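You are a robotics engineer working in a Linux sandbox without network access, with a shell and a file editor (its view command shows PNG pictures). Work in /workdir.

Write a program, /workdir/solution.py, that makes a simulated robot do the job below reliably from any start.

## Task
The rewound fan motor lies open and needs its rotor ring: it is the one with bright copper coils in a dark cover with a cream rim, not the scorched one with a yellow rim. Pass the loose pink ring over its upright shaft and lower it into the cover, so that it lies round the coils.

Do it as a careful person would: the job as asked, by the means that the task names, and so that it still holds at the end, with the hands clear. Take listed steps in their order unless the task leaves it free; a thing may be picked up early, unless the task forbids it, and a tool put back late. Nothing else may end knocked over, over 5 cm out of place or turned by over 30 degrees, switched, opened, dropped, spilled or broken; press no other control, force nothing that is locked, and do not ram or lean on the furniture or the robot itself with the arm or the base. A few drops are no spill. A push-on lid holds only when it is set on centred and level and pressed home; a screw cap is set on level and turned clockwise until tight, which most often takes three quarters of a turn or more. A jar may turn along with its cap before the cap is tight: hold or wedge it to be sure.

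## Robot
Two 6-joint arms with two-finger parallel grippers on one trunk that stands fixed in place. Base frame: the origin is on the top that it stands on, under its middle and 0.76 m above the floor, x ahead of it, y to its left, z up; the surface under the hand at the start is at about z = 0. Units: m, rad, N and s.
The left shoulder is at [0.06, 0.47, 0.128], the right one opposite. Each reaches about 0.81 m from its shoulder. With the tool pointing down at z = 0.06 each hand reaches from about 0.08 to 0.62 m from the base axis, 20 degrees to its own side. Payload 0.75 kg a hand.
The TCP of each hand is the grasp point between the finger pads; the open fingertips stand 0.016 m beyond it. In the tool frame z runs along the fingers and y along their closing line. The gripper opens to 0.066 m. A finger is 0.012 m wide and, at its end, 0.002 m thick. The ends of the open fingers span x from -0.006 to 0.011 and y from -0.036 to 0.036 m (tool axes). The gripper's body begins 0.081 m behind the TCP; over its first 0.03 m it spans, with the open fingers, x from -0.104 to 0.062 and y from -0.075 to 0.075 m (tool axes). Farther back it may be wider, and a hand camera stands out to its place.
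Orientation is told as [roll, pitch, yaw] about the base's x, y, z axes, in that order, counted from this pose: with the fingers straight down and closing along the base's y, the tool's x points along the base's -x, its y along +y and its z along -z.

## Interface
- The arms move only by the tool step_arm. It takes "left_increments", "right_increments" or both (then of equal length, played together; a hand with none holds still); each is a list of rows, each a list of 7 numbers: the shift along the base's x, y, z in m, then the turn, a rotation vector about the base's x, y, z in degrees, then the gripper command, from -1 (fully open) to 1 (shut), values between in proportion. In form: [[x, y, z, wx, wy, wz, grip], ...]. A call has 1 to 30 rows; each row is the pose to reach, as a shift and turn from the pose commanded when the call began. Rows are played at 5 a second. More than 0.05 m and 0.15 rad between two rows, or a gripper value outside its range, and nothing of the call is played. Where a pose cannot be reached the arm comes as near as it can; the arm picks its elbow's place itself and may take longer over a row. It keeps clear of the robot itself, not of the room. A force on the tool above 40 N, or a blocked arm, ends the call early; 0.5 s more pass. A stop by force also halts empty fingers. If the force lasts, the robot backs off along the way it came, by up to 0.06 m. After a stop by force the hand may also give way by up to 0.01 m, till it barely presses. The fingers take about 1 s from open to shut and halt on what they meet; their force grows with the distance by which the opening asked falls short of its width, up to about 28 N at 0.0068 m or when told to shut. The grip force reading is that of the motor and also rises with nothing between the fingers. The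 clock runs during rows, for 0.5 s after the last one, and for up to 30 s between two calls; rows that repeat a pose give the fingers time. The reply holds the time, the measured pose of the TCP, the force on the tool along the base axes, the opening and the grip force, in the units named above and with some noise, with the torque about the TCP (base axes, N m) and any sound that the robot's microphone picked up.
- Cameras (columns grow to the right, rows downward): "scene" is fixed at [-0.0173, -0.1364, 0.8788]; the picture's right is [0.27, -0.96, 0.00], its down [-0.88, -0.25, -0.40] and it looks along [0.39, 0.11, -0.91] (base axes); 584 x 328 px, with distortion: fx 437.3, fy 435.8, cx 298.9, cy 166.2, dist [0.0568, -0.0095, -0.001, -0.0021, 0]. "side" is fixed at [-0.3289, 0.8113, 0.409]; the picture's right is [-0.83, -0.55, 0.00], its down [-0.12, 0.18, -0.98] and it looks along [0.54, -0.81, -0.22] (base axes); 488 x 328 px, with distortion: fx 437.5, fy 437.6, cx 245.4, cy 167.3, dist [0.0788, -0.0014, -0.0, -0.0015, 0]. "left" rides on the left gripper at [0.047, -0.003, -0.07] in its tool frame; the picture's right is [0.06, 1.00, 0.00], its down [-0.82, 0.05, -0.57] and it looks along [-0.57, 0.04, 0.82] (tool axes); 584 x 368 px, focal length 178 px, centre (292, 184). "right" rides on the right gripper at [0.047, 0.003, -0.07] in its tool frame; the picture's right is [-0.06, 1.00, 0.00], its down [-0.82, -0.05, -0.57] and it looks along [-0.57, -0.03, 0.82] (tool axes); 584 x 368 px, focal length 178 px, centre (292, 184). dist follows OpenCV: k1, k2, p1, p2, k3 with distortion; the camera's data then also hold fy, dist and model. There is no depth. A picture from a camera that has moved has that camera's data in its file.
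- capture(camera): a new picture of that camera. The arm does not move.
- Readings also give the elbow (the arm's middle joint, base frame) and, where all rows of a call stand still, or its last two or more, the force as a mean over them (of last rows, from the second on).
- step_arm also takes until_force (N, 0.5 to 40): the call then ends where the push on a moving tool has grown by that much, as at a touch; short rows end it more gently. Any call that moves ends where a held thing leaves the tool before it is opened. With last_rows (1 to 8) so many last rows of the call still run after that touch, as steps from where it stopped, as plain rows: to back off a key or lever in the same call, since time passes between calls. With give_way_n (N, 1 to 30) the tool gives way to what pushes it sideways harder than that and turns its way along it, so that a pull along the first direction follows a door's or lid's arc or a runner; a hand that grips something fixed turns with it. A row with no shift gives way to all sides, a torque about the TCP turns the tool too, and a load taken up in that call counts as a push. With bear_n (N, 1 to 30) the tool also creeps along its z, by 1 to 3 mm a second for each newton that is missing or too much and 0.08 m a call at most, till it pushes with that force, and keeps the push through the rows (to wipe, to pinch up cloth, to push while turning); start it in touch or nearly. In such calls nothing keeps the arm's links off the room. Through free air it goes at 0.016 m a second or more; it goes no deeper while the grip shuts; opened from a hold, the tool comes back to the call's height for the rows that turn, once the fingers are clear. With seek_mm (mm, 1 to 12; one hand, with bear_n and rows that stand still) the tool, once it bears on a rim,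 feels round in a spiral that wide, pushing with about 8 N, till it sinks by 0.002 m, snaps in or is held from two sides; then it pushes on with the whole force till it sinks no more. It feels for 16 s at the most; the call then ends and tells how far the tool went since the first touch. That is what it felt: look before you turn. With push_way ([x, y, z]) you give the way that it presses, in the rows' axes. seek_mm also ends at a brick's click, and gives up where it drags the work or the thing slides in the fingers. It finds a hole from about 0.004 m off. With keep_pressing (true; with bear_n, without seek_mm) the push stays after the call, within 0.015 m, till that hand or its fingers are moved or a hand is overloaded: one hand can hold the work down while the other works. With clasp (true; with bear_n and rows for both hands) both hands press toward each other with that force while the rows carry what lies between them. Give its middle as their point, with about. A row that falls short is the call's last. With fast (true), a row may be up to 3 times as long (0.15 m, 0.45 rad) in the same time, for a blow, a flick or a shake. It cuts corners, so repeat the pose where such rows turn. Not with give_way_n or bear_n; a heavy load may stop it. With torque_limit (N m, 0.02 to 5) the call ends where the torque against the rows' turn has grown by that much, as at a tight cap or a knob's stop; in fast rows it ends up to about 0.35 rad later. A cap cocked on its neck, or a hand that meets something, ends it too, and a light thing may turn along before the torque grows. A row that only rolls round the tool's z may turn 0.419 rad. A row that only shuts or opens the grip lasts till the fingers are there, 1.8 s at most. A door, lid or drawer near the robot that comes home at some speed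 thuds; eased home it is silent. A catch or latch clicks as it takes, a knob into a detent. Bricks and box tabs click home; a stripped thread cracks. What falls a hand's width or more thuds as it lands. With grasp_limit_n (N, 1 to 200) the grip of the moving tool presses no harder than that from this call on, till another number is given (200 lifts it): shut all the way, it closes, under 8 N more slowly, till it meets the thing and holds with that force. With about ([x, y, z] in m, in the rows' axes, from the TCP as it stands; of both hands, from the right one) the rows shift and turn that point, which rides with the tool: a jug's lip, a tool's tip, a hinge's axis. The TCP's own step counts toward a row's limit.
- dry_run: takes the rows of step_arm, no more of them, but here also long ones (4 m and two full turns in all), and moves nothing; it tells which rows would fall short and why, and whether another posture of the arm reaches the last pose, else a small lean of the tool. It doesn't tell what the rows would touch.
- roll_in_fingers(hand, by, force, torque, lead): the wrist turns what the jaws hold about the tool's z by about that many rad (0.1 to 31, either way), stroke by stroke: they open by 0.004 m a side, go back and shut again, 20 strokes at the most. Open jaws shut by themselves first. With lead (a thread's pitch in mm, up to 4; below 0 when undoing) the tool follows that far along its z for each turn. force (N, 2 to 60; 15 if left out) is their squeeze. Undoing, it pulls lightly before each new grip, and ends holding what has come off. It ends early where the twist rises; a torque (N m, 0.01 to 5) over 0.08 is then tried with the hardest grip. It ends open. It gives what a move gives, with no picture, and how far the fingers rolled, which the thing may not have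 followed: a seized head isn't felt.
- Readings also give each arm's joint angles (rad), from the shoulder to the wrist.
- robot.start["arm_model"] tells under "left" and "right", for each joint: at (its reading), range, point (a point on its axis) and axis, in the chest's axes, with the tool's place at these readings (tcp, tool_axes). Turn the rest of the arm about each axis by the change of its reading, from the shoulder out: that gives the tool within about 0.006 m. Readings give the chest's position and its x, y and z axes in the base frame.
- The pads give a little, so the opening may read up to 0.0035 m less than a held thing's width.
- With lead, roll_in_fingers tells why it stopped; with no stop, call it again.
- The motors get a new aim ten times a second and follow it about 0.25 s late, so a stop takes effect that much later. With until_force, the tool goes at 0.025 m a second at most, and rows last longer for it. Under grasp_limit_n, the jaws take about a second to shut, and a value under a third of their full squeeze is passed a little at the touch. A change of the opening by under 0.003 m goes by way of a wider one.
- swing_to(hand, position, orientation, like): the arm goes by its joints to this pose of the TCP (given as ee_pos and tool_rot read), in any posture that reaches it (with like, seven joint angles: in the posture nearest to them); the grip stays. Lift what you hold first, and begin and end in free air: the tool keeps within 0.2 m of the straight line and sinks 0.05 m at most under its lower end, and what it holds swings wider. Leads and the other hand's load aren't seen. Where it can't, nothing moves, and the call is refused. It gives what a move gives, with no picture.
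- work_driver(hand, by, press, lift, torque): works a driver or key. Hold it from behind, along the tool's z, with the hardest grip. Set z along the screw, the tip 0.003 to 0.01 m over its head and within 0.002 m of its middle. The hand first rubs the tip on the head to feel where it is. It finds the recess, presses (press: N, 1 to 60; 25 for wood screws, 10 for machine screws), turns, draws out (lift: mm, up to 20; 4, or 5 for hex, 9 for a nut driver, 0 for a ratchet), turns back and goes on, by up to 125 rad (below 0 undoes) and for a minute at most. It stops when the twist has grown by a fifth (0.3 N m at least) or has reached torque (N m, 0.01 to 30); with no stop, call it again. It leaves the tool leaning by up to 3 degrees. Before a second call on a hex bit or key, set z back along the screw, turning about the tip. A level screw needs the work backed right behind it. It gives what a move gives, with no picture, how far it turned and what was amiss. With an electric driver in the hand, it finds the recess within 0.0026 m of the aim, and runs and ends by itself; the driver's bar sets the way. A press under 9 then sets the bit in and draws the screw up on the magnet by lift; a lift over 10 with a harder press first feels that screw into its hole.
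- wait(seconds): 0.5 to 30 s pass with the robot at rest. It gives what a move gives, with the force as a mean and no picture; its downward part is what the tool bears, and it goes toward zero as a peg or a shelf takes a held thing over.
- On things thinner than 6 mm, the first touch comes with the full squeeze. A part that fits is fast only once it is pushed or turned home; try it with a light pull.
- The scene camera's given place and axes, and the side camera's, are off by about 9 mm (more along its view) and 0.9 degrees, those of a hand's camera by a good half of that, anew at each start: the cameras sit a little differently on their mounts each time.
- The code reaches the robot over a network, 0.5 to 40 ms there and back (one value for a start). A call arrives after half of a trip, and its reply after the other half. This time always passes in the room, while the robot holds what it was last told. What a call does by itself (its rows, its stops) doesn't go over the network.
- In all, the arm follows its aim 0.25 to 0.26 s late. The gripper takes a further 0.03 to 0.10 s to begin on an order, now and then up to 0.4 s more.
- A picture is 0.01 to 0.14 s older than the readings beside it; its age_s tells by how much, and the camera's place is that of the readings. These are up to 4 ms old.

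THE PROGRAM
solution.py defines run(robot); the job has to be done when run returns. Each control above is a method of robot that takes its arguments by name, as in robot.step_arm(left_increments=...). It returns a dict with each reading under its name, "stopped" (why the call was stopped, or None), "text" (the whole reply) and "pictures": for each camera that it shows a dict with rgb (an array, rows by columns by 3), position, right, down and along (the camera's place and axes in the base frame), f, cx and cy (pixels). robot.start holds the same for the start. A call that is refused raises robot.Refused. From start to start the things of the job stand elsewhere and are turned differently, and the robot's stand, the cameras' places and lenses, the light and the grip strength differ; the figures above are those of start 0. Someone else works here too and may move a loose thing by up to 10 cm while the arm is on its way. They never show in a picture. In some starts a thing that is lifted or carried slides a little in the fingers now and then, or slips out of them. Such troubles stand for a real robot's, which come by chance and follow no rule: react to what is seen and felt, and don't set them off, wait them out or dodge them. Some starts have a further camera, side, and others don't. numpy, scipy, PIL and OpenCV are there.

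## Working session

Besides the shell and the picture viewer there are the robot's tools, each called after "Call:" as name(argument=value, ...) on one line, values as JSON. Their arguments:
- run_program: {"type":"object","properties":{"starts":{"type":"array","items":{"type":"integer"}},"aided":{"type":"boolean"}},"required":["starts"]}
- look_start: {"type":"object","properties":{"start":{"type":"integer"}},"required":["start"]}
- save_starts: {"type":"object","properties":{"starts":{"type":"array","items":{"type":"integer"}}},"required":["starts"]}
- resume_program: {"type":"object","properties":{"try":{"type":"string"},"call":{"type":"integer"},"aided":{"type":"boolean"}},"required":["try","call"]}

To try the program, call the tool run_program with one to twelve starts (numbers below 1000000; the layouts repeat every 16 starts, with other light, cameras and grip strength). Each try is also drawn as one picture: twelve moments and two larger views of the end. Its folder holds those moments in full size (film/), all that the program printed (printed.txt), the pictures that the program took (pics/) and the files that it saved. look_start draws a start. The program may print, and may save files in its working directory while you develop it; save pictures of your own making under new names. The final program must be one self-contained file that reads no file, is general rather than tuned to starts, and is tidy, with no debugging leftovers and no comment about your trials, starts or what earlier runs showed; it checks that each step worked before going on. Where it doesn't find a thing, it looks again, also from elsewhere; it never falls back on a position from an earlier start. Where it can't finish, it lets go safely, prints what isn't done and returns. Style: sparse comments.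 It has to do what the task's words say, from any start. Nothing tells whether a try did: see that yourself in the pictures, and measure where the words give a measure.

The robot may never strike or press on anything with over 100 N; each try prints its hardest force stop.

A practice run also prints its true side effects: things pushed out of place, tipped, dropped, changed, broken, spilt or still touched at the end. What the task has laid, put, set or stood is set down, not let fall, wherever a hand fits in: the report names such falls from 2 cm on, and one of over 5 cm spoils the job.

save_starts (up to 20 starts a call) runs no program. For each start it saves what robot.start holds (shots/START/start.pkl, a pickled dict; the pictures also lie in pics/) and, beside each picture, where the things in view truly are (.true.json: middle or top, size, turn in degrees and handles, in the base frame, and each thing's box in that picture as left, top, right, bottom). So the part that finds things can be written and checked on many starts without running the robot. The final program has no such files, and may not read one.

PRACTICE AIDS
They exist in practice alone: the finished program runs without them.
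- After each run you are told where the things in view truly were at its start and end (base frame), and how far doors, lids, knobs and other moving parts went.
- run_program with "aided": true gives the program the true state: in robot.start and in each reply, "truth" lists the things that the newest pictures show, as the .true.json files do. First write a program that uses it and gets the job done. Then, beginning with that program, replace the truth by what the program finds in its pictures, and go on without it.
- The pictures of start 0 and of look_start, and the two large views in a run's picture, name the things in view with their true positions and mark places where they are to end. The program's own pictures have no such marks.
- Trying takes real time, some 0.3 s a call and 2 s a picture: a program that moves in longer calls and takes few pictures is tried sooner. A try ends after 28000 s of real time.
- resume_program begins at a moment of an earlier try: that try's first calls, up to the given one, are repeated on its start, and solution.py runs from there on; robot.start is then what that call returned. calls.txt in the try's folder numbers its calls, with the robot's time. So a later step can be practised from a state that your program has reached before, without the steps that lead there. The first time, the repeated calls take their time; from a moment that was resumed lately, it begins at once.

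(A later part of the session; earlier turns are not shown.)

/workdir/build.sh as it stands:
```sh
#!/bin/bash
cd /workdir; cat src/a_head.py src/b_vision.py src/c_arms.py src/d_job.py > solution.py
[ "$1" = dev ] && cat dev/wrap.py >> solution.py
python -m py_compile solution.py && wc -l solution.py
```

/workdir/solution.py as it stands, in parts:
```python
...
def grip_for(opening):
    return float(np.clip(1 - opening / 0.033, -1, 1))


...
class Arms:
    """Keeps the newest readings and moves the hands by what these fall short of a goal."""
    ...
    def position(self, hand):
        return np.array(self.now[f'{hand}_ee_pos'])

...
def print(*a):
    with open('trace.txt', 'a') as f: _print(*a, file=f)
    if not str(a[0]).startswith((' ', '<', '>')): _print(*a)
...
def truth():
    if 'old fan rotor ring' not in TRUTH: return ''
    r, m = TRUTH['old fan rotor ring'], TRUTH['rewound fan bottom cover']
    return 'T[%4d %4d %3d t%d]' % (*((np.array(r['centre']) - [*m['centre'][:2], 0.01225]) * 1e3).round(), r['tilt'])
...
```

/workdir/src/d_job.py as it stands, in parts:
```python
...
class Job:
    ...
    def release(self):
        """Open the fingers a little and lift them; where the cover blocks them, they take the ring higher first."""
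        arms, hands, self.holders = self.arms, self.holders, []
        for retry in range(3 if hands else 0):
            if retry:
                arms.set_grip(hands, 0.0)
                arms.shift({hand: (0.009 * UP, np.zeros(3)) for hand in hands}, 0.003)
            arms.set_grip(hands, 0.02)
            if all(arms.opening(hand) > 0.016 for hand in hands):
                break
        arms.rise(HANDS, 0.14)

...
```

Call:
run_program(starts=[74,3,14], aided=true)

```text
start 74: the program ran to its end; ended at 100 s after 63 calls; force stops 0; side effects: none; picture: runs/031_start74/film.png
truly, at the start (base frame, m): old fan rotor ring middle [0.204, -0.101, 0.012], turned -99.0 degrees; rewound fan bottom cover middle [0.34, 0.12, 0.018], turned 90.0 degrees; rewound fan stator middle [0.34, 0.12, 0.077], turned 90.0 degrees; slot insulating paper middle [0.5, -0.112, 0.0]; finned motor housing middle [0.592, 0.015, 0.067], turned 90.0 degrees; plastic tub middle [0.35, -0.31, 0.043], turned 90.0 degrees; leather wallet middle [0.528, -0.212, 0.014], turned 76.0 degrees; thin screwdriver middle [0.471, 0.176, 0.006], turned -143.0 degrees; hexagonal pot middle [0.493, 0.265, 0.02], turned 96.0 degrees; grey fan top cover middle [0.308, 0.422, 0.073], turned 130.0 degrees; grey fan stator middle [0.308, 0.422, 0.093], turned 130.0 degrees; combination pliers handle middle [0.419, 0.358, 0.007], turned to 0.0 degrees (shut 0.0, open 32.0); combination pliers middle [0.401, 0.364, 0.007], turned -144.0 degrees; grey fan bottom cover middle [0.308, 0.422, 0.034], turned 130.0 degrees; short screwdriver middle [0.474, 0.352, 0.01], turned -128.0 degrees; notebook middle [0.34, 0.459, 0.008], turned 50.0 degrees
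truly, at the end (base frame, m): old fan rotor ring middle [0.341, 0.119, 0.032], turned -90.0 degrees; rewound fan bottom cover middle [0.341, 0.122, 0.018], turned 90.0 degrees; grey fan top cover middle [0.308, 0.422, 0.073], turned 130.0 degrees; grey fan stator middle [0.308, 0.422, 0.093], turned 130.0 degrees; plastic tub middle [0.35, -0.31, 0.043], turned 90.0 degrees; grey fan bottom cover middle [0.308, 0.422, 0.034], turned 130.0 degrees; notebook middle [0.34, 0.459, 0.008], turned 50.0 degrees; combination pliers middle [0.401, 0.364, 0.007], turned -144.0 degrees; combination pliers handle middle [0.419, 0.358, 0.007], turned to 0.0 degrees (shut 0.0, open 32.0); rewound fan stator middle [0.341, 0.122, 0.078], turned 90.0 degrees; hexagonal pot middle [0.493, 0.265, 0.02], turned 96.0 degrees; short screwdriver middle [0.474, 0.352, 0.01], turned -128.0 degrees; pin punch middle [0.46, 0.45, 0.004], turned -137.0 degrees; thin screwdriver middle [0.471, 0.176, 0.006], turned -143.0 degrees; steel scale pan middle [0.41, 0.596, 0.056], turned 90.0 degrees; parts tray middle [0.43, -0.55, 0.013], turned 90.0 degrees
truly, parts that move: combination pliers handle turns from 0 (shut) to 32 (open) degrees: 0 at the start, 0 to 0 on the way, 0 at the end
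Done: the ring lies in the cover, round the coils.

start 3: the program ran to its end; ended at 113 s after 75 calls; force stops 0; side effects: none; picture: runs/031_start3/film.png
truly, at the start (base frame, m): old fan rotor ring middle [0.225, -0.119, 0.012], turned 81.0 degrees; rewound fan bottom cover middle [0.34, 0.12, 0.018], turned 90.0 degrees; rewound fan stator middle [0.34, 0.12, 0.077], turned 90.0 degrees; slot insulating paper middle [0.5, -0.112, 0.0]; finned motor housing middle [0.592, 0.015, 0.067], turned 90.0 degrees; plastic tub middle [0.35, -0.31, 0.043], turned 90.0 degrees; leather wallet middle [0.528, -0.212, 0.014], turned 76.0 degrees; grey fan top cover middle [0.308, 0.422, 0.073], turned 130.0 degrees; thin screwdriver middle [0.471, 0.176, 0.006], turned -143.0 degrees; hexagonal pot middle [0.493, 0.265, 0.02], turned 96.0 degrees; grey fan stator middle [0.308, 0.422, 0.093], turned 130.0 degrees; combination pliers handle middle [0.419, 0.358, 0.007], turned to 0.0 degrees (shut 0.0, open 32.0); grey fan bottom cover middle [0.308, 0.422, 0.034], turned 130.0 degrees; combination pliers middle [0.401, 0.364, 0.007], turned -144.0 degrees; short screwdriver middle [0.474, 0.352, 0.01], turned -128.0 degrees; notebook middle [0.34, 0.459, 0.008], turned 50.0 degrees
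truly, at the end (base frame, m): old fan rotor ring middle [0.341, 0.121, 0.032], turned 57.0 degrees; rewound fan bottom cover middle [0.341, 0.121, 0.018], turned 90.0 degrees; grey fan top cover middle [0.308, 0.422, 0.073], turned 130.0 degrees; plastic tub middle [0.35, -0.31, 0.043], turned 90.0 degrees; grey fan bottom cover middle [0.308, 0.422, 0.034], turned 130.0 degrees; notebook middle [0.34, 0.459, 0.008], turned 50.0 degrees; combination pliers middle [0.401, 0.364, 0.007], turned -144.0 degrees; rewound fan stator middle [0.341, 0.121, 0.077], turned 90.0 degrees; combination pliers handle middle [0.419, 0.358, 0.007], turned to 0.0 degrees (shut 0.0, open 32.0); hexagonal pot middle [0.493, 0.265, 0.02], turned 96.0 degrees; short screwdriver middle [0.474, 0.352, 0.01], turned -128.0 degrees; pin punch middle [0.46, 0.45, 0.004], turned -137.0 degrees; thin screwdriver middle [0.471, 0.176, 0.006], turned -143.0 degrees; parts tray middle [0.43, -0.55, 0.013], turned 90.0 degrees; steel scale pan middle [0.41, 0.596, 0.056], turned 90.0 degrees; leather wallet middle [0.528, -0.212, 0.014], turned 76.0 degrees
truly, parts that move: combination pliers handle turns from 0 (shut) to 32 (open) degrees: 0 at the start, 0 to 0 on the way, 0 at the end
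Done: the ring lies in the cover, round the coils.

start 14: the program ran to its end; ended at 133 s after 91 calls; force stops 0; side effects: none; picture: runs/031_start14/film.png
truly, at the start (base frame, m): old fan rotor ring middle [0.292, -0.18, 0.012], turned 155.0 degrees; rewound fan bottom cover middle [0.34, 0.07, 0.018], turned 90.0 degrees; rewound fan stator middle [0.34, 0.07, 0.077], turned 90.0 degrees; thin screwdriver middle [0.471, 0.126, 0.006], turned -143.0 degrees; hexagonal pot middle [0.493, 0.215, 0.02], turned 96.0 degrees; plastic tub middle [0.35, -0.36, 0.043], turned 90.0 degrees; combination pliers handle middle [0.419, 0.308, 0.007], turned to 0.0 degrees (shut 0.0, open 32.0); grey fan top cover middle [0.308, 0.372, 0.073], turned 130.0 degrees; combination pliers middle [0.401, 0.314, 0.007], turned -144.0 degrees; slot insulating paper middle [0.5, -0.162, 0.0]; grey fan stator middle [0.308, 0.372, 0.093], turned 130.0 degrees; finned motor housing middle [0.592, -0.035, 0.067], turned 90.0 degrees; grey fan bottom cover middle [0.308, 0.372, 0.034], turned 130.0 degrees; leather wallet middle [0.528, -0.262, 0.014], turned 76.0 degrees; short screwdriver middle [0.474, 0.302, 0.01], turned -128.0 degrees; notebook middle [0.34, 0.409, 0.008], turned 50.0 degrees
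truly, at the end (base frame, m): old fan rotor ring middle [0.34, 0.071, 0.032], turned 133.0 degrees; rewound fan bottom cover middle [0.343, 0.07, 0.018], turned 91.0 degrees; grey fan top cover middle [0.308, 0.372, 0.073], turned 130.0 degrees; grey fan stator middle [0.308, 0.372, 0.093], turned 130.0 degrees; grey fan bottom cover middle [0.308, 0.372, 0.034], turned 130.0 degrees; plastic tub middle [0.35, -0.36, 0.043], turned 90.0 degrees; notebook middle [0.34, 0.409, 0.008], turned 50.0 degrees; combination pliers middle [0.401, 0.314, 0.007], turned -144.0 degrees; combination pliers handle middle [0.419, 0.308, 0.007], turned to 0.0 degrees (shut 0.0, open 32.0); pin punch middle [0.46, 0.4, 0.004], turned -137.0 degrees; rewound fan stator middle [0.343, 0.07, 0.077], turned 91.0 degrees; steel scale pan middle [0.41, 0.546, 0.056], turned 90.0 degrees; short screwdriver middle [0.474, 0.302, 0.01], turned -128.0 degrees; hexagonal pot middle [0.493, 0.215, 0.02], turned 96.0 degrees; wire scale middle [0.343, 0.575, 0.017], turned 70.0 degrees; leather wallet middle [0.528, -0.262, 0.014], turned 76.0 degrees
truly, parts that move: combination pliers handle turns from 0 (shut) to 32 (open) degrees: 0 at the start, 0 to 0 on the way, 0 at the end
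Done: the ring lies in the cover, round the coils.
```

```bash
cd /workdir; for s in 74 3 14; do echo == $s; sed -n '/TEST deep/,$p' runs/031_start$s/trace.txt | cut -c1-160; done
```

```text
== 74
> TEST deep [57, 58] T[   0    0  37 t3]
  grip 0.02 [(58, 19.8), (58, 18.3)] T[   0   -3  20 t0]
> inspect #54 t87
  #57 l T[   0   -3  20 t0] [0.3 -2.9 19.7 l-0.1,0.6] r0.63/179 m0.89/109 m0.89/147 z164 o20.2 F[ 12 -10   2]
  #58 r T[   0   -3  20 t0] [0.7 -3.0 21.6 l0.2,0.5] r0.59/173 m0.89/114 m0.88/113 z160 o19.6 F[16 27  7]
< inspect [0.3 -2.9 19.7 l-0.1,0.6] az80/80 []
< attempt None az80/80 []
Done: the ring lies in the cover, round the coils.
== 3
> TEST deep [53, 56] T[   1    0  31 t2]
  grip 0.02 [(52, 19.9), (57, 19.3)] T[   0   -1  20 t0]
> inspect #66 t100
  #69 l T[   0    0  20 t0] [0.2 -0.0 20.4 l0.0,0.0] r0.58/151 m0.88/129 m0.93/138 z163 o20.0 F[12 -8  3]
  #70 r T[   0    0  20 t0] [0.2 0.2 19.9 l0.4,-0.4] r0.56/166 m0.78/101 m0.82/107 z163 o19.7 F[15 28  8]
< inspect [0.2 -0.0 20.4 l0.0,0.0] az85/85 []
< attempt None az85/85 []
Done: the ring lies in the cover, round the coils.
== 14
> TEST deep [57, 56] T[   1    0  34 t1]
  grip 0.02 [(56, 19.6), (56, 18.9)] T[  -2    1  20 t0]
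> inspect #82 t120
  #85 l T[  -3    1  20 t0] [-1.6 0.7 20.4 l0.3,-0.1] r0.54/161 m0.85/107 m0.85/107 z164 o20.5 F[ 13 -12   2]
  #86 r T[  -3    1  20 t0] [-1.9 0.7 20.1 l-0.0,0.1] r0.72/209 m0.87/115 m0.88/115 z163 o19.6 F[ 6  9 -2]
< inspect [-1.9 0.7 20.1 l-0.0,0.1] az90/90 []
< attempt None az90/90 []
Done: the ring lies in the cover, round the coils.
```

```bash
cd /workdir; ./build.sh dev; cat >> solution.py <<'EOF'
_op = Arms.opening; FAKE = [0]
def _o(s, h):
    if abs(s.grip[h] - grip_for(0.02)) < 1e-6 and not FAKE[0]:
        FAKE[0] = 1; print('> TEST fake jam'); return 0.012
    return _op(s, h)
Arms.opening = _o
_sg = Arms.set_grip
def _set(s, hands, o):
    _sg(s, hands, o); print('  grip', o, [(round(s.position(h)[2] * 1e3), round(_op(s, h) * 1e3, 1)) for h in hands], truth())
Arms.set_grip = _set
EOF
python -m py_compile solution.py
```

```text
983 solution.py
```

Call:
run_program(starts=[74,10], aided=true)

```text
start 74: the program ran to its end; ended at 102 s after 65 calls; force stops 0; side effects: none; picture: runs/032_start74/film.png
truly, at the start (base frame, m): old fan rotor ring middle [0.204, -0.101, 0.012], turned -99.0 degrees; rewound fan bottom cover middle [0.34, 0.12, 0.018], turned 90.0 degrees; rewound fan stator middle [0.34, 0.12, 0.077], turned 90.0 degrees; slot insulating paper middle [0.5, -0.112, 0.0]; finned motor housing middle [0.592, 0.015, 0.067], turned 90.0 degrees; plastic tub middle [0.35, -0.31, 0.043], turned 90.0 degrees; leather wallet middle [0.528, -0.212, 0.014], turned 76.0 degrees; thin screwdriver middle [0.471, 0.176, 0.006], turned -143.0 degrees; hexagonal pot middle [0.493, 0.265, 0.02], turned 96.0 degrees; grey fan top cover middle [0.308, 0.422, 0.073], turned 130.0 degrees; grey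 fan stator middle [0.308, 0.422, 0.093], turned 130.0 degrees; combination pliers handle middle [0.419, 0.358, 0.007], turned to 0.0 degrees (shut 0.0, open 32.0); combination pliers middle [0.401, 0.364, 0.007], turned -144.0 degrees; grey fan bottom cover middle [0.308, 0.422, 0.034], turned 130.0 degrees; short screwdriver middle [0.474, 0.352, 0.01], turned -128.0 degrees; notebook middle [0.34, 0.459, 0.008], turned 50.0 degrees
truly, at the end (base frame, m): old fan rotor ring middle [0.339, 0.119, 0.032], turned -89.0 degrees; rewound fan bottom cover middle [0.34, 0.121, 0.018], turned 90.0 degrees; grey fan top cover middle [0.308, 0.422, 0.073], turned 130.0 degrees; grey fan stator middle [0.308, 0.422, 0.093], turned 130.0 degrees; plastic tub middle [0.35, -0.31, 0.043], turned 90.0 degrees; grey fan bottom cover middle [0.308, 0.422, 0.034], turned 130.0 degrees; notebook middle [0.34, 0.459, 0.008], turned 50.0 degrees; combination pliers middle [0.401, 0.364, 0.007], turned -144.0 degrees; combination pliers handle middle [0.419, 0.358, 0.007], turned to 0.0 degrees (shut 0.0, open 32.0); rewound fan stator middle [0.34, 0.121, 0.078], turned 90.0 degrees; hexagonal pot middle [0.493, 0.265, 0.02], turned 96.0 degrees; short screwdriver middle [0.474, 0.352, 0.01], turned -128.0 degrees; pin punch middle [0.46, 0.45, 0.004], turned -137.0 degrees; thin screwdriver middle [0.471, 0.176, 0.006], turned -143.0 degrees; steel scale pan middle [0.41, 0.596, 0.056], turned 90.0 degrees; parts tray middle [0.43, -0.55, 0.013], turned 90.0 degrees
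truly, parts that move: combination pliers handle turns from 0 (shut) to 32 (open) degrees: 0 at the start, 0 to 0 on the way, 0 at the end
Done: the ring lies in the cover, round the coils.

start 10: the program ran to its end; ended at 98 s after 62 calls; force stops 0; side effects: none; picture: runs/032_start10/film.png
truly, at the start (base frame, m): old fan rotor ring middle [0.204, -0.101, 0.012], turned -99.0 degrees; rewound fan bottom cover middle [0.34, 0.12, 0.018], turned 90.0 degrees; rewound fan stator middle [0.34, 0.12, 0.077], turned 90.0 degrees; grey fan top cover middle [0.308, 0.422, 0.073], turned 130.0 degrees; grey fan stator middle [0.308, 0.422, 0.093], turned 130.0 degrees; plastic tub middle [0.35, -0.31, 0.043], turned 90.0 degrees; grey fan bottom cover middle [0.308, 0.422, 0.034], turned 130.0 degrees; slot insulating paper middle [0.5, -0.112, 0.0]; combination pliers handle middle [0.419, 0.358, 0.007], turned to 0.0 degrees (shut 0.0, open 32.0); hexagonal pot middle [0.493, 0.265, 0.02], turned 96.0 degrees; combination pliers middle [0.401, 0.364, 0.007], turned -144.0 degrees; thin screwdriver middle [0.471, 0.176, 0.006], turned -143.0 degrees; finned motor housing middle [0.592, 0.015, 0.067], turned 90.0 degrees; leather wallet middle [0.528, -0.212, 0.014], turned 76.0 degrees; notebook middle [0.34, 0.459, 0.008], turned 50.0 degrees; short screwdriver middle [0.474, 0.352, 0.01], turned -128.0 degrees
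truly, at the end (base frame, m): old fan rotor ring middle [0.337, 0.119, 0.032], turned -91.0 degrees; rewound fan bottom cover middle [0.34, 0.12, 0.018], turned 90.0 degrees; grey fan top cover middle [0.308, 0.422, 0.073], turned 130.0 degrees; grey fan stator middle [0.308, 0.422, 0.093], turned 130.0 degrees; plastic tub middle [0.35, -0.31, 0.043], turned 90.0 degrees; grey fan bottom cover middle [0.308, 0.422, 0.034], turned 130.0 degrees; notebook middle [0.34, 0.459, 0.008], turned 50.0 degrees; combination pliers middle [0.401, 0.364, 0.007], turned -144.0 degrees; combination pliers handle middle [0.419, 0.358, 0.007], turned to 0.0 degrees (shut 0.0, open 32.0); rewound fan stator middle [0.34, 0.12, 0.077], turned 90.0 degrees; hexagonal pot middle [0.493, 0.265, 0.02], turned 96.0 degrees; short screwdriver middle [0.474, 0.352, 0.01], turned -128.0 degrees; pin punch middle [0.46, 0.45, 0.004], turned -137.0 degrees; thin screwdriver middle [0.471, 0.176, 0.006], turned -143.0 degrees; steel scale pan middle [0.41, 0.596, 0.056], turned 90.0 degrees; parts tray middle [0.43, -0.55, 0.013], turned 90.0 degrees
truly, parts that move: combination pliers handle turns from 0 (shut) to 32 (open) degrees: 0 at the start, 0 to 0 on the way, 0 at the end
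Done: the ring lies in the cover, round the coils.
```

```bash
cd /workdir; for s in 74 10; do echo == $s; sed -n '/^< lower/,$p' runs/032_start$s/trace.txt | cut -c1-160; done
```

```text
== 74
< lower None az80/80 ['left', 'right']
  grip 0.02 [(61, 20.0), (59, 19.5)] T[   0   -2  20 t0]
> TEST fake jam
  grip 0.0 [(60, 9.6), (59, 9.9)] T[   1   -1  20 t0]
  grip 0.02 [(64, 18.9), (59, 19.7)] T[  -1   -2  20 t0]
> inspect #56 t88
  #59 l T[  -1   -2  20 t0] [-1.1 -1.2 20.5 l0.2,0.0] r0.60/179 m0.89/117 m0.90/118 z166 o19.5 F[11 -8  2]
  #60 r T[  -1   -2  20 t0] [-1.0 -1.3 21.0 l0.1,0.3] r0.55/164 m0.79/102 m0.79/102 z164 o19.8 F[15 28  7]
< inspect [-1.1 -1.2 20.5 l0.2,0.0] az80/80 []
< attempt None az80/80 []
Done: the ring lies in the cover, round the coils.
== 10
< lower None az80/80 ['left', 'right']
  grip 0.02 [(61, 19.8), (59, 19.7)] T[   0    1  20 t0]
> TEST fake jam
  grip 0.0 [(61, 9.3), (59, 10.3)] T[   0    0  20 t0]
  grip 0.02 [(61, 20.5), (64, 20.0)] T[  -3   -1  20 t0]
> inspect #53 t86
  #56 l T[  -3   -1  20 t0] [-2.1 -0.8 20.6 l0.5,-0.2] r0.53/163 m0.96/119 m0.95/118 z171 o20.5 F[-10   5  -6]
  #57 r T[  -3   -1  20 t0] [-1.9 -1.5 22.1 l0.0,0.8] r0.53/162 m0.85/108 m0.85/108 z166 o20.0 F[ 5  8 -4]
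< inspect [-2.1 -0.8 20.6 l0.5,-0.2] az80/80 []
< attempt None az80/80 []
Done: the ring lies in the cover, round the coils.
```

```bash
cd /workdir; sed -i 's/(0.009 \* UP, np.zeros(3)) for hand in hands}, 0.003)/(0.012 * UP, np.zeros(3)) for hand in hands}, 0.003)/' src/d_job.py; ./build.sh; grep -n "0.012 \* UP" solution.py; grep -n "open(\|pickle\|truth\|TEST" solution.py
```

```text
928 solution.py
836:                arms.shift({hand: (0.012 * UP, np.zeros(3)) for hand in hands}, 0.003)
```

Call:
run_program(starts=[1600,1701,1802,1903,2004,2105,2206,2307])

```text
start 1600: the program ran to its end; ended at 112 s after 78 calls; force stops 0; side effects: none; picture: runs/033_start1600/film.png
truly, at the start (base frame, m): old fan rotor ring middle [0.351, -0.204, 0.012], turned 89.0 degrees; rewound fan bottom cover middle [0.34, 0.02, 0.018], turned 90.0 degrees; rewound fan stator middle [0.34, 0.02, 0.077], turned 90.0 degrees; slot insulating paper middle [0.5, -0.212, 0.0]; thin screwdriver middle [0.471, 0.076, 0.006], turned -143.0 degrees; hexagonal pot middle [0.493, 0.165, 0.02], turned 96.0 degrees; plastic tub middle [0.35, -0.41, 0.043], turned 90.0 degrees; leather wallet middle [0.528, -0.312, 0.014], turned 76.0 degrees; finned motor housing middle [0.592, -0.085, 0.067], turned 90.0 degrees; combination pliers handle middle [0.419, 0.258, 0.007], turned to 0.0 degrees (shut 0.0, open 32.0); grey fan top cover middle [0.308, 0.322, 0.073], turned 130.0 degrees; combination pliers middle [0.401, 0.264, 0.007], turned -144.0 degrees; grey fan stator middle [0.308, 0.322, 0.093], turned 130.0 degrees; grey fan bottom cover middle [0.308, 0.322, 0.034], turned 130.0 degrees; short screwdriver middle [0.474, 0.252, 0.01], turned -128.0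 degrees; notebook middle [0.34, 0.359, 0.008], turned 50.0 degrees
truly, at the end (base frame, m): old fan rotor ring middle [0.34, 0.019, 0.032], turned 79.0 degrees; rewound fan bottom cover middle [0.341, 0.02, 0.018], turned 90.0 degrees; grey fan top cover middle [0.308, 0.322, 0.073], turned 130.0 degrees; grey fan stator middle [0.308, 0.322, 0.093], turned 130.0 degrees; grey fan bottom cover middle [0.308, 0.322, 0.034], turned 130.0 degrees; plastic tub middle [0.35, -0.41, 0.043], turned 90.0 degrees; notebook middle [0.34, 0.359, 0.008], turned 50.0 degrees; combination pliers middle [0.401, 0.264, 0.007], turned -144.0 degrees; combination pliers handle middle [0.419, 0.258, 0.007], turned to 0.0 degrees (shut 0.0, open 32.0); steel scale pan middle [0.41, 0.496, 0.056], turned 90.0 degrees; wire scale middle [0.343, 0.525, 0.017], turned 70.0 degrees; pin punch middle [0.46, 0.35, 0.004], turned -137.0 degrees; short screwdriver middle [0.474, 0.252, 0.01], turned -128.0 degrees; old capacitor middle [0.478, 0.44, 0.01], turned 62.0 degrees; leather wallet middle [0.528, -0.312, 0.014], turned 76.0 degrees; slot insulating paper middle [0.5, -0.212, 0.0]
truly, parts that move: combination pliers handle turns from 0 (shut) to 32 (open) degrees: 0 at the start, 0 to 0 on the way, 0 at the end
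Done: the ring lies in the cover, round the coils.

start 1701: the program ran to its end; ended at 112 s after 78 calls; force stops 0; side effects: none; picture: runs/033_start1701/film.png
truly, at the start (base frame, m): old fan rotor ring middle [0.297, -0.24, 0.012], turned -17.0 degrees; rewound fan bottom cover middle [0.34, 0.02, 0.018], turned 90.0 degrees; rewound fan stator middle [0.34, 0.02, 0.077], turned 90.0 degrees; plastic tub middle [0.35, -0.41, 0.043], turned 90.0 degrees; thin screwdriver middle [0.471, 0.076, 0.006], turned -143.0 degrees; hexagonal pot middle [0.493, 0.165, 0.02], turned 96.0 degrees; slot insulating paper middle [0.5, -0.212, 0.0]; grey fan top cover middle [0.308, 0.322, 0.073], turned 130.0 degrees; combination pliers handle middle [0.42, 0.257, 0.007], turned to 0.0 degrees (shut 0.0, open 32.0); leather wallet middle [0.528, -0.312, 0.014], turned 76.0 degrees; combination pliers middle [0.401, 0.264, 0.007], turned -144.0 degrees; grey fan stator middle [0.308, 0.322, 0.093], turned 130.0 degrees; grey fan bottom cover middle [0.308, 0.322, 0.034], turned 130.0 degrees; short screwdriver middle [0.474, 0.252, 0.01], turned -128.0 degrees; finned motor housing middle [0.592, -0.085, 0.067], turned 90.0 degrees; notebook middle [0.34, 0.359, 0.008], turned 50.0 degrees
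truly, at the end (base frame, m): old fan rotor ring middle [0.341, 0.021, 0.032], turned -32.0 degrees; rewound fan bottom cover middle [0.341, 0.02, 0.018], turned 90.0 degrees; grey fan top cover middle [0.308, 0.322, 0.073], turned 130.0 degrees; grey fan stator middle [0.308, 0.322, 0.093], turned 130.0 degrees; grey fan bottom cover middle [0.308, 0.322, 0.034], turned 130.0 degrees; plastic tub middle [0.35, -0.41, 0.043], turned 90.0 degrees; notebook middle [0.34, 0.359, 0.008], turned 50.0 degrees; combination pliers middle [0.401, 0.264, 0.007], turned -144.0 degrees; combination pliers handle middle [0.42, 0.257, 0.007], turned to 0.0 degrees (shut 0.0, open 32.0); steel scale pan middle [0.41, 0.496, 0.056], turned 90.0 degrees; wire scale middle [0.344, 0.525, 0.017], turned 70.0 degrees; pin punch middle [0.46, 0.35, 0.004], turned -137.0 degrees; short screwdriver middle [0.474, 0.252, 0.01], turned -128.0 degrees; old capacitor middle [0.478, 0.44, 0.01], turned 62.0 degrees; leather wallet middle [0.528, -0.312, 0.014], turned 76.0 degrees; slot insulating paper middle [0.5, -0.212, 0.0]
truly, parts that move: combination pliers handle turns from 0 (shut) to 32 (open) degrees: 0 at the start, 0 to 0 on the way, 0 at the end
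Done: the ring lies in the cover, round the coils.

start 1802: the program ran to its end; ended at 97 s after 62 calls; force stops 0; side effects: none; picture: runs/033_start1802/film.png
truly, at the start (base frame, m): old fan rotor ring middle [0.204, -0.101, 0.012], turned -99.0 degrees; rewound fan bottom cover middle [0.34, 0.12, 0.018], turned 90.0 degrees; rewound fan stator middle [0.34, 0.12, 0.077], turned 90.0 degrees; grey fan top cover middle [0.308, 0.422, 0.073], turned 130.0 degrees; thin screwdriver middle [0.471, 0.176, 0.006], turned -143.0 degrees; grey fan stator middle [0.308, 0.422, 0.093], turned 130.0 degrees; hexagonal pot middle [0.493, 0.265, 0.02], turned 96.0 degrees; slot insulating paper middle [0.5, -0.112, 0.0]; combination pliers handle middle [0.42, 0.357, 0.007], turned to 0.0 degrees (shut 0.0, open 32.0); grey fan bottom cover middle [0.308, 0.422, 0.034], turned 130.0 degrees; plastic tub middle [0.35, -0.31, 0.043], turned 90.0 degrees; combination pliers middle [0.401, 0.364, 0.007], turned -144.0 degrees; finned motor housing middle [0.592, 0.015, 0.067], turned 90.0 degrees; leather wallet middle [0.528, -0.212, 0.014], turned 76.0 degrees; short screwdriver middle [0.474, 0.352, 0.01], turned -128.0 degrees; notebook middle [0.34, 0.459, 0.008], turned 50.0 degrees
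truly, at the end (base frame, m): old fan rotor ring middle [0.34, 0.118, 0.032], turned -87.0 degrees; rewound fan bottom cover middle [0.34, 0.119, 0.018], turned 90.0 degrees; grey fan top cover middle [0.308, 0.422, 0.073], turned 130.0 degrees; grey fan stator middle [0.308, 0.422, 0.093], turned 130.0 degrees; plastic tub middle [0.35, -0.31, 0.043], turned 90.0 degrees; grey fan bottom cover middle [0.308, 0.422, 0.034], turned 130.0 degrees; notebook middle [0.34, 0.459, 0.008], turned 50.0 degrees; combination pliers middle [0.401, 0.364, 0.007], turned -144.0 degrees; combination pliers handle middle [0.42, 0.357, 0.007], turned to 0.0 degrees (shut 0.0, open 32.0); rewound fan stator middle [0.34, 0.119, 0.077], turned 90.0 degrees; hexagonal pot middle [0.493, 0.265, 0.02], turned 96.0 degrees; short screwdriver middle [0.474, 0.352, 0.01], turned -128.0 degrees; pin punch middle [0.46, 0.45, 0.004], turned -137.0 degrees; thin screwdriver middle [0.471, 0.176, 0.006], turned -143.0 degrees; steel scale pan middle [0.41, 0.596, 0.056], turned 90.0 degrees; parts tray middle [0.43, -0.55, 0.013], turned 90.0 degrees
truly, parts that move: combination pliers handle turns from 0 (shut) to 32 (open) degrees: 0 at the start, 0 to 0 on the way, 0 at the end
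Done: the ring lies in the cover, round the coils.

start 1903: the program ran to its end; ended at 110 s after 76 calls; force stops 0; side effects: none; picture: runs/033_start1903/film.png
truly, at the start (base frame, m): old fan rotor ring middle [0.215, -0.177, 0.012], turned 145.0 degrees; rewound fan bottom cover middle [0.34, 0.07, 0.018], turned 90.0 degrees; rewound fan stator middle [0.34, 0.07, 0.077], turned 90.0 degrees; thin screwdriver middle [0.471, 0.126, 0.006], turned -143.0 degrees; hexagonal pot middle [0.493, 0.215, 0.02], turned 96.0 degrees; combination pliers handle middle [0.419, 0.308, 0.007], turned to 0.0 degrees (shut 0.0, open 32.0); grey fan top cover middle [0.308, 0.372, 0.073], turned 130.0 degrees; combination pliers middle [0.401, 0.314, 0.007], turned -144.0 degrees; grey fan stator middle [0.308, 0.372, 0.093], turned 130.0 degrees; plastic tub middle [0.35, -0.36, 0.043], turned 90.0 degrees; grey fan bottom cover middle [0.308, 0.372, 0.034], turned 130.0 degrees; finned motor housing middle [0.592, -0.035, 0.067], turned 90.0 degrees; slot insulating paper middle [0.5, -0.162, 0.0]; short screwdriver middle [0.474, 0.302, 0.01], turned -128.0 degrees; leather wallet middle [0.528, -0.262, 0.014], turned 76.0 degrees; notebook middle [0.34, 0.409, 0.008], turned 50.0 degrees
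truly, at the end (base frame, m): old fan rotor ring middle [0.339, 0.071, 0.032], turned 120.0 degrees; rewound fan bottom cover middle [0.34, 0.069, 0.018], turned 89.0 degrees; grey fan top cover middle [0.308, 0.372, 0.073], turned 130.0 degrees; grey fan stator middle [0.308, 0.372, 0.093], turned 130.0 degrees; grey fan bottom cover middle [0.308, 0.372, 0.034], turned 130.0 degrees; plastic tub middle [0.35, -0.36, 0.043], turned 90.0 degrees; notebook middle [0.34, 0.409, 0.008], turned 50.0 degrees; combination pliers middle [0.401, 0.314, 0.007], turned -144.0 degrees; combination pliers handle middle [0.419, 0.308, 0.007], turned to 0.0 degrees (shut 0.0, open 32.0); pin punch middle [0.46, 0.4, 0.004], turned -137.0 degrees; steel scale pan middle [0.41, 0.546, 0.056], turned 90.0 degrees; rewound fan stator middle [0.34, 0.069, 0.077], turned 89.0 degrees; short screwdriver middle [0.474, 0.302, 0.01], turned -128.0 degrees; hexagonal pot middle [0.493, 0.215, 0.02], turned 96.0 degrees; old capacitor middle [0.478, 0.49, 0.01], turned 62.0 degrees; leather wallet middle [0.528, -0.262, 0.014], turned 76.0 degrees
truly, parts that move: combination pliers handle turns from 0 (shut) to 32 (open) degrees: 0 at the start, 0 to 0 on the way, 0 at the end
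Done: the ring lies in the cover, round the coils.

start 2004: the program ran to its end; ended at 111 s after 78 calls; force stops 0; side effects: none; picture: runs/033_start2004/film.png
truly, at the start (base frame, m): old fan rotor ring middle [0.268, -0.238, 0.012], turned -165.0 degrees; rewound fan bottom cover middle [0.34, 0.02, 0.018], turned 90.0 degrees; rewound fan stator middle [0.34, 0.02, 0.077], turned 90.0 degrees; plastic tub middle [0.35, -0.41, 0.043], turned 90.0 degrees; leather wallet middle [0.528, -0.312, 0.014], turned 76.0 degrees; slot insulating paper middle [0.5, -0.212, 0.0]; thin screwdriver middle [0.471, 0.076, 0.006], turned -143.0 degrees; hexagonal pot middle [0.493, 0.165, 0.02], turned 96.0 degrees; finned motor housing middle [0.592, -0.085, 0.067], turned 90.0 degrees; combination pliers handle middle [0.42, 0.257, 0.007], turned to 0.0 degrees (shut 0.0, open 32.0); burnt fan stator middle [0.61, -0.47, 0.077], turned 110.0 degrees; combination pliers middle [0.401, 0.264, 0.007], turned -144.0 degrees; burnt fan bottom cover middle [0.61, -0.47, 0.018], turned 110.0 degrees; grey fan top cover middle [0.308, 0.322, 0.073], turned 130.0 degrees; grey fan stator middle [0.308, 0.322, 0.093], turned 130.0 degrees; grey fan bottom cover middle [0.308, 0.322, 0.034], turned 130.0 degrees
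truly, at the end (base frame, m): old fan rotor ring middle [0.339, 0.02, 0.032], turned 171.0 degrees; rewound fan bottom cover middle [0.34, 0.02, 0.018], turned 90.0 degrees; grey fan top cover middle [0.308, 0.322, 0.073], turned 130.0 degrees; grey fan stator middle [0.308, 0.322, 0.093], turned 130.0 degrees; grey fan bottom cover middle [0.308, 0.322, 0.034], turned 130.0 degrees; plastic tub middle [0.35, -0.41, 0.043], turned 90.0 degrees; notebook middle [0.34, 0.359, 0.008], turned 50.0 degrees; combination pliers middle [0.401, 0.264, 0.007], turned -144.0 degrees; combination pliers handle middle [0.42, 0.257, 0.007], turned to 0.0 degrees (shut 0.0, open 32.0); steel scale pan middle [0.41, 0.496, 0.056], turned 90.0 degrees; tare key middle [0.254, 0.558, 0.021], slid to -0.0 (shut 0.0, open 0.002); wire scale middle [0.344, 0.525, 0.017], turned 70.0 degrees; pin punch middle [0.46, 0.35, 0.004], turned -137.0 degrees; short screwdriver middle [0.474, 0.252, 0.01], turned -128.0 degrees; old capacitor middle [0.478, 0.44, 0.01], turned 62.0 degrees; leather wallet middle [0.528, -0.312, 0.014], turned 76.0 degrees
truly, parts that move: combination pliers handle turns from 0 (shut) to 32 (open) degrees: 0 at the start, 0 to 0 on the way, 0 at the end; tare key slides from 0 (shut) to 2 (open) mm: -0 at the start, -0 to -0 on the way, -0 at the end
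Done: the ring lies in the cover, round the coils.

start 2105: the program ran to its end; ended at 111 s after 78 calls; force stops 0; side effects: none; picture: runs/033_start2105/film.png
truly, at the start (base frame, m): old fan rotor ring middle [0.306, -0.132, 0.012], turned -89.0 degrees; rewound fan bottom cover middle [0.29, 0.07, 0.018], turned 90.0 degrees; hexagonal pot middle [0.443, 0.215, 0.02], turned 96.0 degrees; thin screwdriver middle [0.421, 0.126, 0.006], turned -143.0 degrees; rewound fan stator middle [0.29, 0.07, 0.077], turned 90.0 degrees; combination pliers handle middle [0.369, 0.308, 0.007], turned to 0.0 degrees (shut 0.0, open 32.0); combination pliers middle [0.351, 0.314, 0.007], turned -144.0 degrees; short screwdriver middle [0.424, 0.302, 0.01], turned -128.0 degrees; grey fan top cover middle [0.258, 0.372, 0.073], turned 130.0 degrees; grey fan stator middle [0.258, 0.372, 0.093], turned 130.0 degrees; grey fan bottom cover middle [0.258, 0.372, 0.034], turned 130.0 degrees; old fan top cover middle [0.603, 0.218, 0.057], turned 90.0 degrees; slot insulating paper middle [0.45, -0.162, 0.0]; plastic tub middle [0.3, -0.36, 0.043], turned 90.0 degrees; old fan stator middle [0.603, 0.218, 0.077], turned 90.0 degrees; pin punch middle [0.41, 0.4, 0.004], turned -137.0 degrees
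truly, at the end (base frame, m): old fan rotor ring middle [0.289, 0.071, 0.032], turned -119.0 degrees; rewound fan bottom cover middle [0.29, 0.071, 0.018], turned 90.0 degrees; grey fan top cover middle [0.258, 0.372, 0.073], turned 130.0 degrees; grey fan stator middle [0.258, 0.372, 0.093], turned 130.0 degrees; grey fan bottom cover middle [0.258, 0.372, 0.034], turned 130.0 degrees; plastic tub middle [0.3, -0.36, 0.043], turned 90.0 degrees; notebook middle [0.29, 0.409, 0.008], turned 50.0 degrees; combination pliers middle [0.351, 0.314, 0.007], turned -144.0 degrees; combination pliers handle middle [0.369, 0.308, 0.007], turned to 0.0 degrees (shut 0.0, open 32.0); pin punch middle [0.41, 0.4, 0.004], turned -137.0 degrees; short screwdriver middle [0.424, 0.302, 0.01], turned -128.0 degrees; steel scale pan middle [0.36, 0.546, 0.056], turned 90.0 degrees; hexagonal pot middle [0.443, 0.215, 0.02], turned 96.0 degrees; rewound fan stator middle [0.29, 0.071, 0.077], turned 90.0 degrees; leather wallet middle [0.478, -0.262, 0.014], turned 76.0 degrees; wire scale middle [0.293, 0.575, 0.017], turned 70.0 degrees
truly, parts that move: combination pliers handle turns from 0 (shut) to 32 (open) degrees: 0 at the start, 0 to 0 on the way, 0 at the end
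Done: the ring lies in the cover, round the coils.

start 2206: the program ran to its end; ended at 112 s after 78 calls; force stops 0; side effects: none; picture: runs/033_start2206/film.png
truly, at the start (base frame, m): old fan rotor ring middle [0.292, -0.18, 0.012], turned 155.0 degrees; rewound fan bottom cover middle [0.34, 0.07, 0.018], turned 90.0 degrees; rewound fan stator middle [0.34, 0.07, 0.077], turned 90.0 degrees; slot insulating paper middle [0.5, -0.162, 0.0]; plastic tub middle [0.35, -0.36, 0.043], turned 90.0 degrees; grey fan top cover middle [0.308, 0.372, 0.073], turned 130.0 degrees; thin screwdriver middle [0.471, 0.126, 0.006], turned -143.0 degrees; hexagonal pot middle [0.493, 0.215, 0.02], turned 96.0 degrees; grey fan stator middle [0.308, 0.372, 0.093], turned 130.0 degrees; finned motor housing middle [0.592, -0.035, 0.067], turned 90.0 degrees; combination pliers handle middle [0.419, 0.308, 0.007], turned to 0.0 degrees (shut 0.0, open 32.0); leather wallet middle [0.528, -0.262, 0.014], turned 76.0 degrees; combination pliers middle [0.401, 0.314, 0.007], turned -144.0 degrees; grey fan bottom cover middle [0.308, 0.372, 0.034], turned 130.0 degrees; short screwdriver middle [0.474, 0.302, 0.01], turned -128.0 degrees; notebook middle [0.34, 0.409, 0.008], turned 50.0 degrees
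truly, at the end (base frame, m): old fan rotor ring middle [0.341, 0.069, 0.032], turned 144.0 degrees; rewound fan bottom cover middle [0.341, 0.07, 0.018], turned 90.0 degrees; grey fan top cover middle [0.308, 0.372, 0.073], turned 130.0 degrees; grey fan stator middle [0.308, 0.372, 0.093], turned 130.0 degrees; grey fan bottom cover middle [0.308, 0.372, 0.034], turned 130.0 degrees; plastic tub middle [0.35, -0.36, 0.043], turned 90.0 degrees; notebook middle [0.34, 0.409, 0.008], turned 50.0 degrees; combination pliers middle [0.401, 0.314, 0.007], turned -144.0 degrees; combination pliers handle middle [0.419, 0.308, 0.007], turned to 0.0 degrees (shut 0.0, open 32.0); rewound fan stator middle [0.341, 0.07, 0.077], turned 90.0 degrees; pin punch middle [0.46, 0.4, 0.004], turned -137.0 degrees; steel scale pan middle [0.41, 0.546, 0.056], turned 90.0 degrees; short screwdriver middle [0.474, 0.302, 0.01], turned -128.0 degrees; hexagonal pot middle [0.493, 0.215, 0.02], turned 96.0 degrees; wire scale middle [0.343, 0.575, 0.017], turned 70.0 degrees; leather wallet middle [0.528, -0.262, 0.014], turned 76.0 degrees
truly, parts that move: combination pliers handle turns from 0 (shut) to 32 (open) degrees: 0 at the start, 0 to 0 on the way, 0 at the end
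Done: the ring lies in the cover, round the coils.

start 2307: the program ran to its end; ended at 145 s after 102 calls; force stops 0; side effects: none; picture: runs/033_start2307/film.png
truly, at the start (base frame, m): old fan rotor ring middle [0.225, -0.119, 0.012], turned 81.0 degrees; rewound fan bottom cover middle [0.34, 0.12, 0.018], turned 90.0 degrees; rewound fan stator middle [0.34, 0.12, 0.077], turned 90.0 degrees; slot insulating paper middle [0.5, -0.112, 0.0]; finned motor housing middle [0.592, 0.015, 0.067], turned 90.0 degrees; plastic tub middle [0.35, -0.31, 0.043], turned 90.0 degrees; leather wallet middle [0.528, -0.212, 0.014], turned 76.0 degrees; grey fan top cover middle [0.308, 0.422, 0.073], turned 130.0 degrees; grey fan stator middle [0.308, 0.422, 0.093], turned 130.0 degrees; grey fan bottom cover middle [0.308, 0.422, 0.034], turned 130.0 degrees; hexagonal pot middle [0.493, 0.265, 0.02], turned 96.0 degrees; thin screwdriver middle [0.471, 0.176, 0.006], turned -143.0 degrees; combination pliers handle middle [0.419, 0.358, 0.007], turned to 0.0 degrees (shut 0.0, open 32.0); combination pliers middle [0.401, 0.364, 0.007], turned -144.0 degrees; short screwdriver middle [0.474, 0.352, 0.01], turned -128.0 degrees; notebook middle [0.34, 0.459, 0.008], turned 50.0 degrees
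truly, at the end (base frame, m): old fan rotor ring middle [0.337, 0.115, 0.032], turned 56.0 degrees; rewound fan bottom cover middle [0.338, 0.116, 0.018], turned 92.0 degrees; grey fan top cover middle [0.308, 0.422, 0.073], turned 130.0 degrees; grey fan stator middle [0.308, 0.422, 0.093], turned 130.0 degrees; plastic tub middle [0.35, -0.31, 0.043], turned 90.0 degrees; grey fan bottom cover middle [0.308, 0.422, 0.034], turned 130.0 degrees; notebook middle [0.34, 0.459, 0.008], turned 50.0 degrees; combination pliers middle [0.401, 0.364, 0.007], turned -144.0 degrees; combination pliers handle middle [0.419, 0.358, 0.007], turned to 0.0 degrees (shut 0.0, open 32.0); rewound fan stator middle [0.338, 0.116, 0.077], turned 92.0 degrees; hexagonal pot middle [0.493, 0.265, 0.02], turned 96.0 degrees; short screwdriver middle [0.474, 0.352, 0.01], turned -128.0 degrees; pin punch middle [0.46, 0.45, 0.004], turned -137.0 degrees; thin screwdriver middle [0.471, 0.176, 0.006], turned -143.0 degrees; parts tray middle [0.43, -0.55, 0.013], turned 90.0 degrees; steel scale pan middle [0.41, 0.596, 0.056], turned 90.0 degrees
truly, parts that move: combination pliers handle turns from 0 (shut) to 32 (open) degrees: 0 at the start, 0 to 0 on the way, 0 at the end
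Done: the ring lies in the cover, round the coils.
```

View /workdir/runs/033_start2307/film.png

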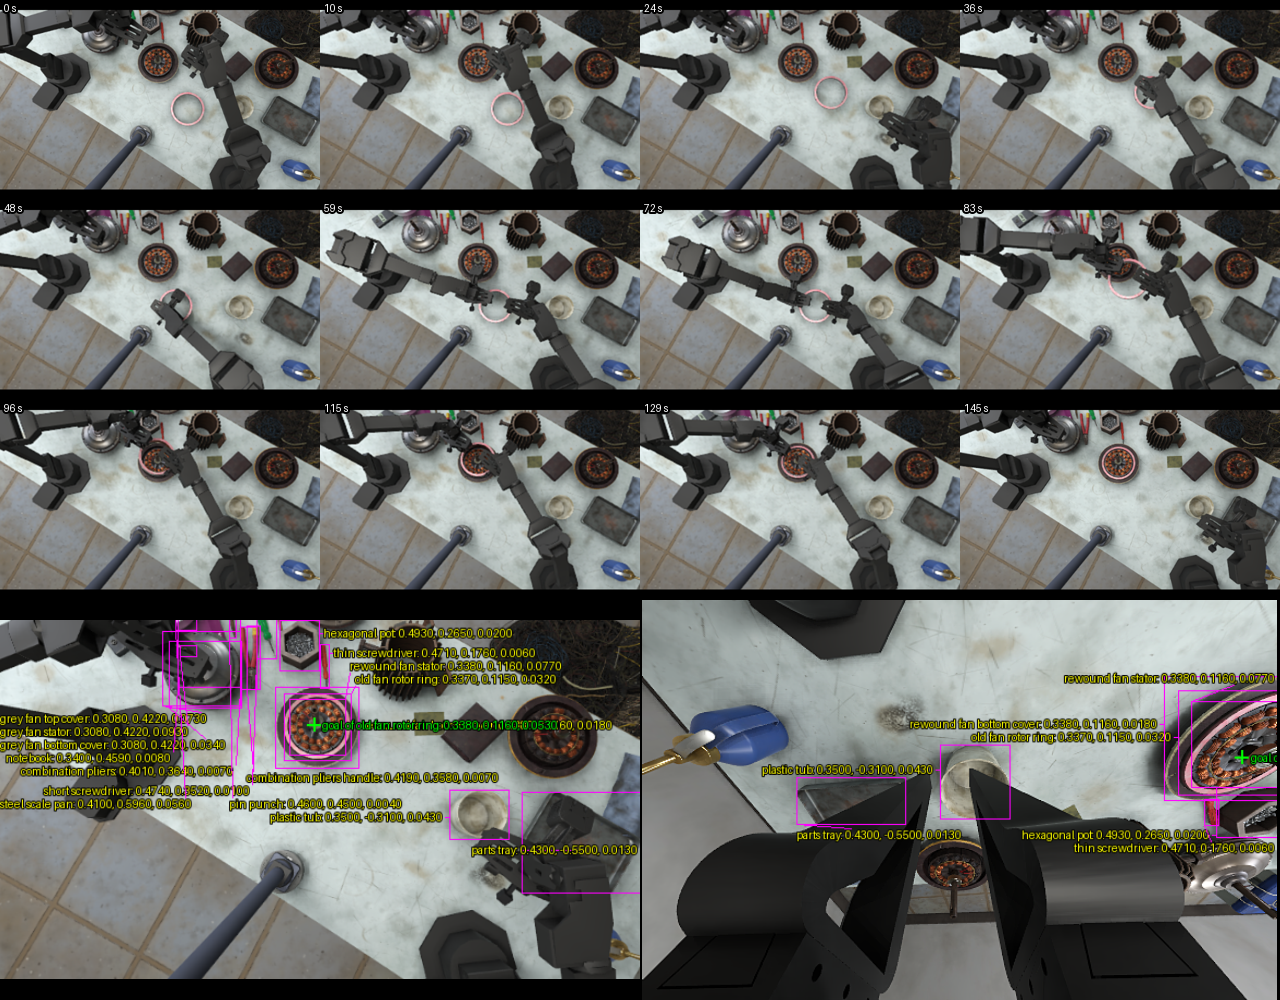

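```bash
cd /workdir; ls runs/033_start2307 runs/033_start2307/film; awk '{printf "%s:%s:%s ", $1,$2,substr($4,1,1)}' runs/033_start2307/calls.txt; echo; ls runs/033_start2307/pics | grep png | tr '\n' ' '
```

```text
runs/033_start2307:
calls.txt
film
film.png
pics
printed.txt
solution.py

runs/033_start2307/film:
00_0s.png
01_10s.png
02_24s.png
03_36s.png
04_48s.png
05_59s.png
06_72s.png
07_83s.png
08_96s.png
09_115s.png
10_129s.png
11_145s.png
1:2.4:s 2:3.1:s 3:3.9:s 4:3.9:c 5:8.8:s 6:9.6:s 7:9.6:c 8:12.4:s 9:13.5:s 10:14.3:s 11:14.3:c 12:16.9:s 13:17.7:s 14:17.7:c 15:20.4:s 16:21.5:s 17:23.6:s 18:24.4:s 19:25.1:s 20:25.2:c 21:29.7:s 22:30.4:s 23:30.5:c 24:34.5:s 25:35.6:s 26:36.3:s 27:36.4:c 28:39.1:s 29:39.8:s 30:39.8:c 31:42.3:s 32:43.4:s 33:45.1:s 34:46.5:s 35:47.6:s 36:48.6:s 37:49.9:s 38:50.9:s 39:52.2:s 40:53.2:s 41:55.7:s 42:57.4:s 43:58.1:s 44:58.1:c 45:59.4:c 46:61.8:s 47:62.5:s 48:62.6:c 49:63.7:c 50:65.5:s 51:66.8:s 52:67.5:s 53:67.6:c 54:68.8:c 55:72.0:s 56:72.0:c 57:73.2:c 58:77.3:s 59:77.3:c 60:78.7:c 61:83.4:s 62:83.5:c 63:84.9:c 64:89.5:s 65:89.5:c 66:90.9:c 67:94.2:s 68:94.3:c 69:95.7:c 70:98.9:s 71:98.9:c 72:100.2:c 73:102.7:s 74:102.7:c 75:104.4:c 76:106.7:s 77:106.8:c 78:108.3:c 79:110.8:s 80:110.9:c 81:112.2:c 82:114.9:s 83:114.9:c 84:116.2:c 85:118.4:s 86:118.4:c 87:119.7:c 88:122.7:s 89:122.8:c 90:124.5:c 91:129.4:s 92:130.7:s 93:131.7:s 94:132.6:s 95:133.6:s 96:133.6:c 97:136.1:c 98:139.6:s 99:140.4:s 100:143.3:s 101:144.1:s 102:144.9:s 
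000_left.png 000_right.png 000_scene.png 000_side.png 004_scene.png 008_right.png 012_right.png 016_right.png 023_scene.png 027_right.png 032_right.png 035_right.png 052_left.png 053_right.png 057_left.png 058_right.png 063_left.png 064_right.png 067_left.png 068_right.png 071_left.png 072_right.png 075_left.png 076_right.png 079_left.png 080_right.png 082_left.png 083_right.png 086_left.png 087_right.png 090_left.png 091_right.png 093_left.png 094_right.png 097_left.png 098_right.png 101_left.png 102_right.png 104_left.png 105_right.png 108_left.png 109_right.png 116_left.png 117_right.png 
```

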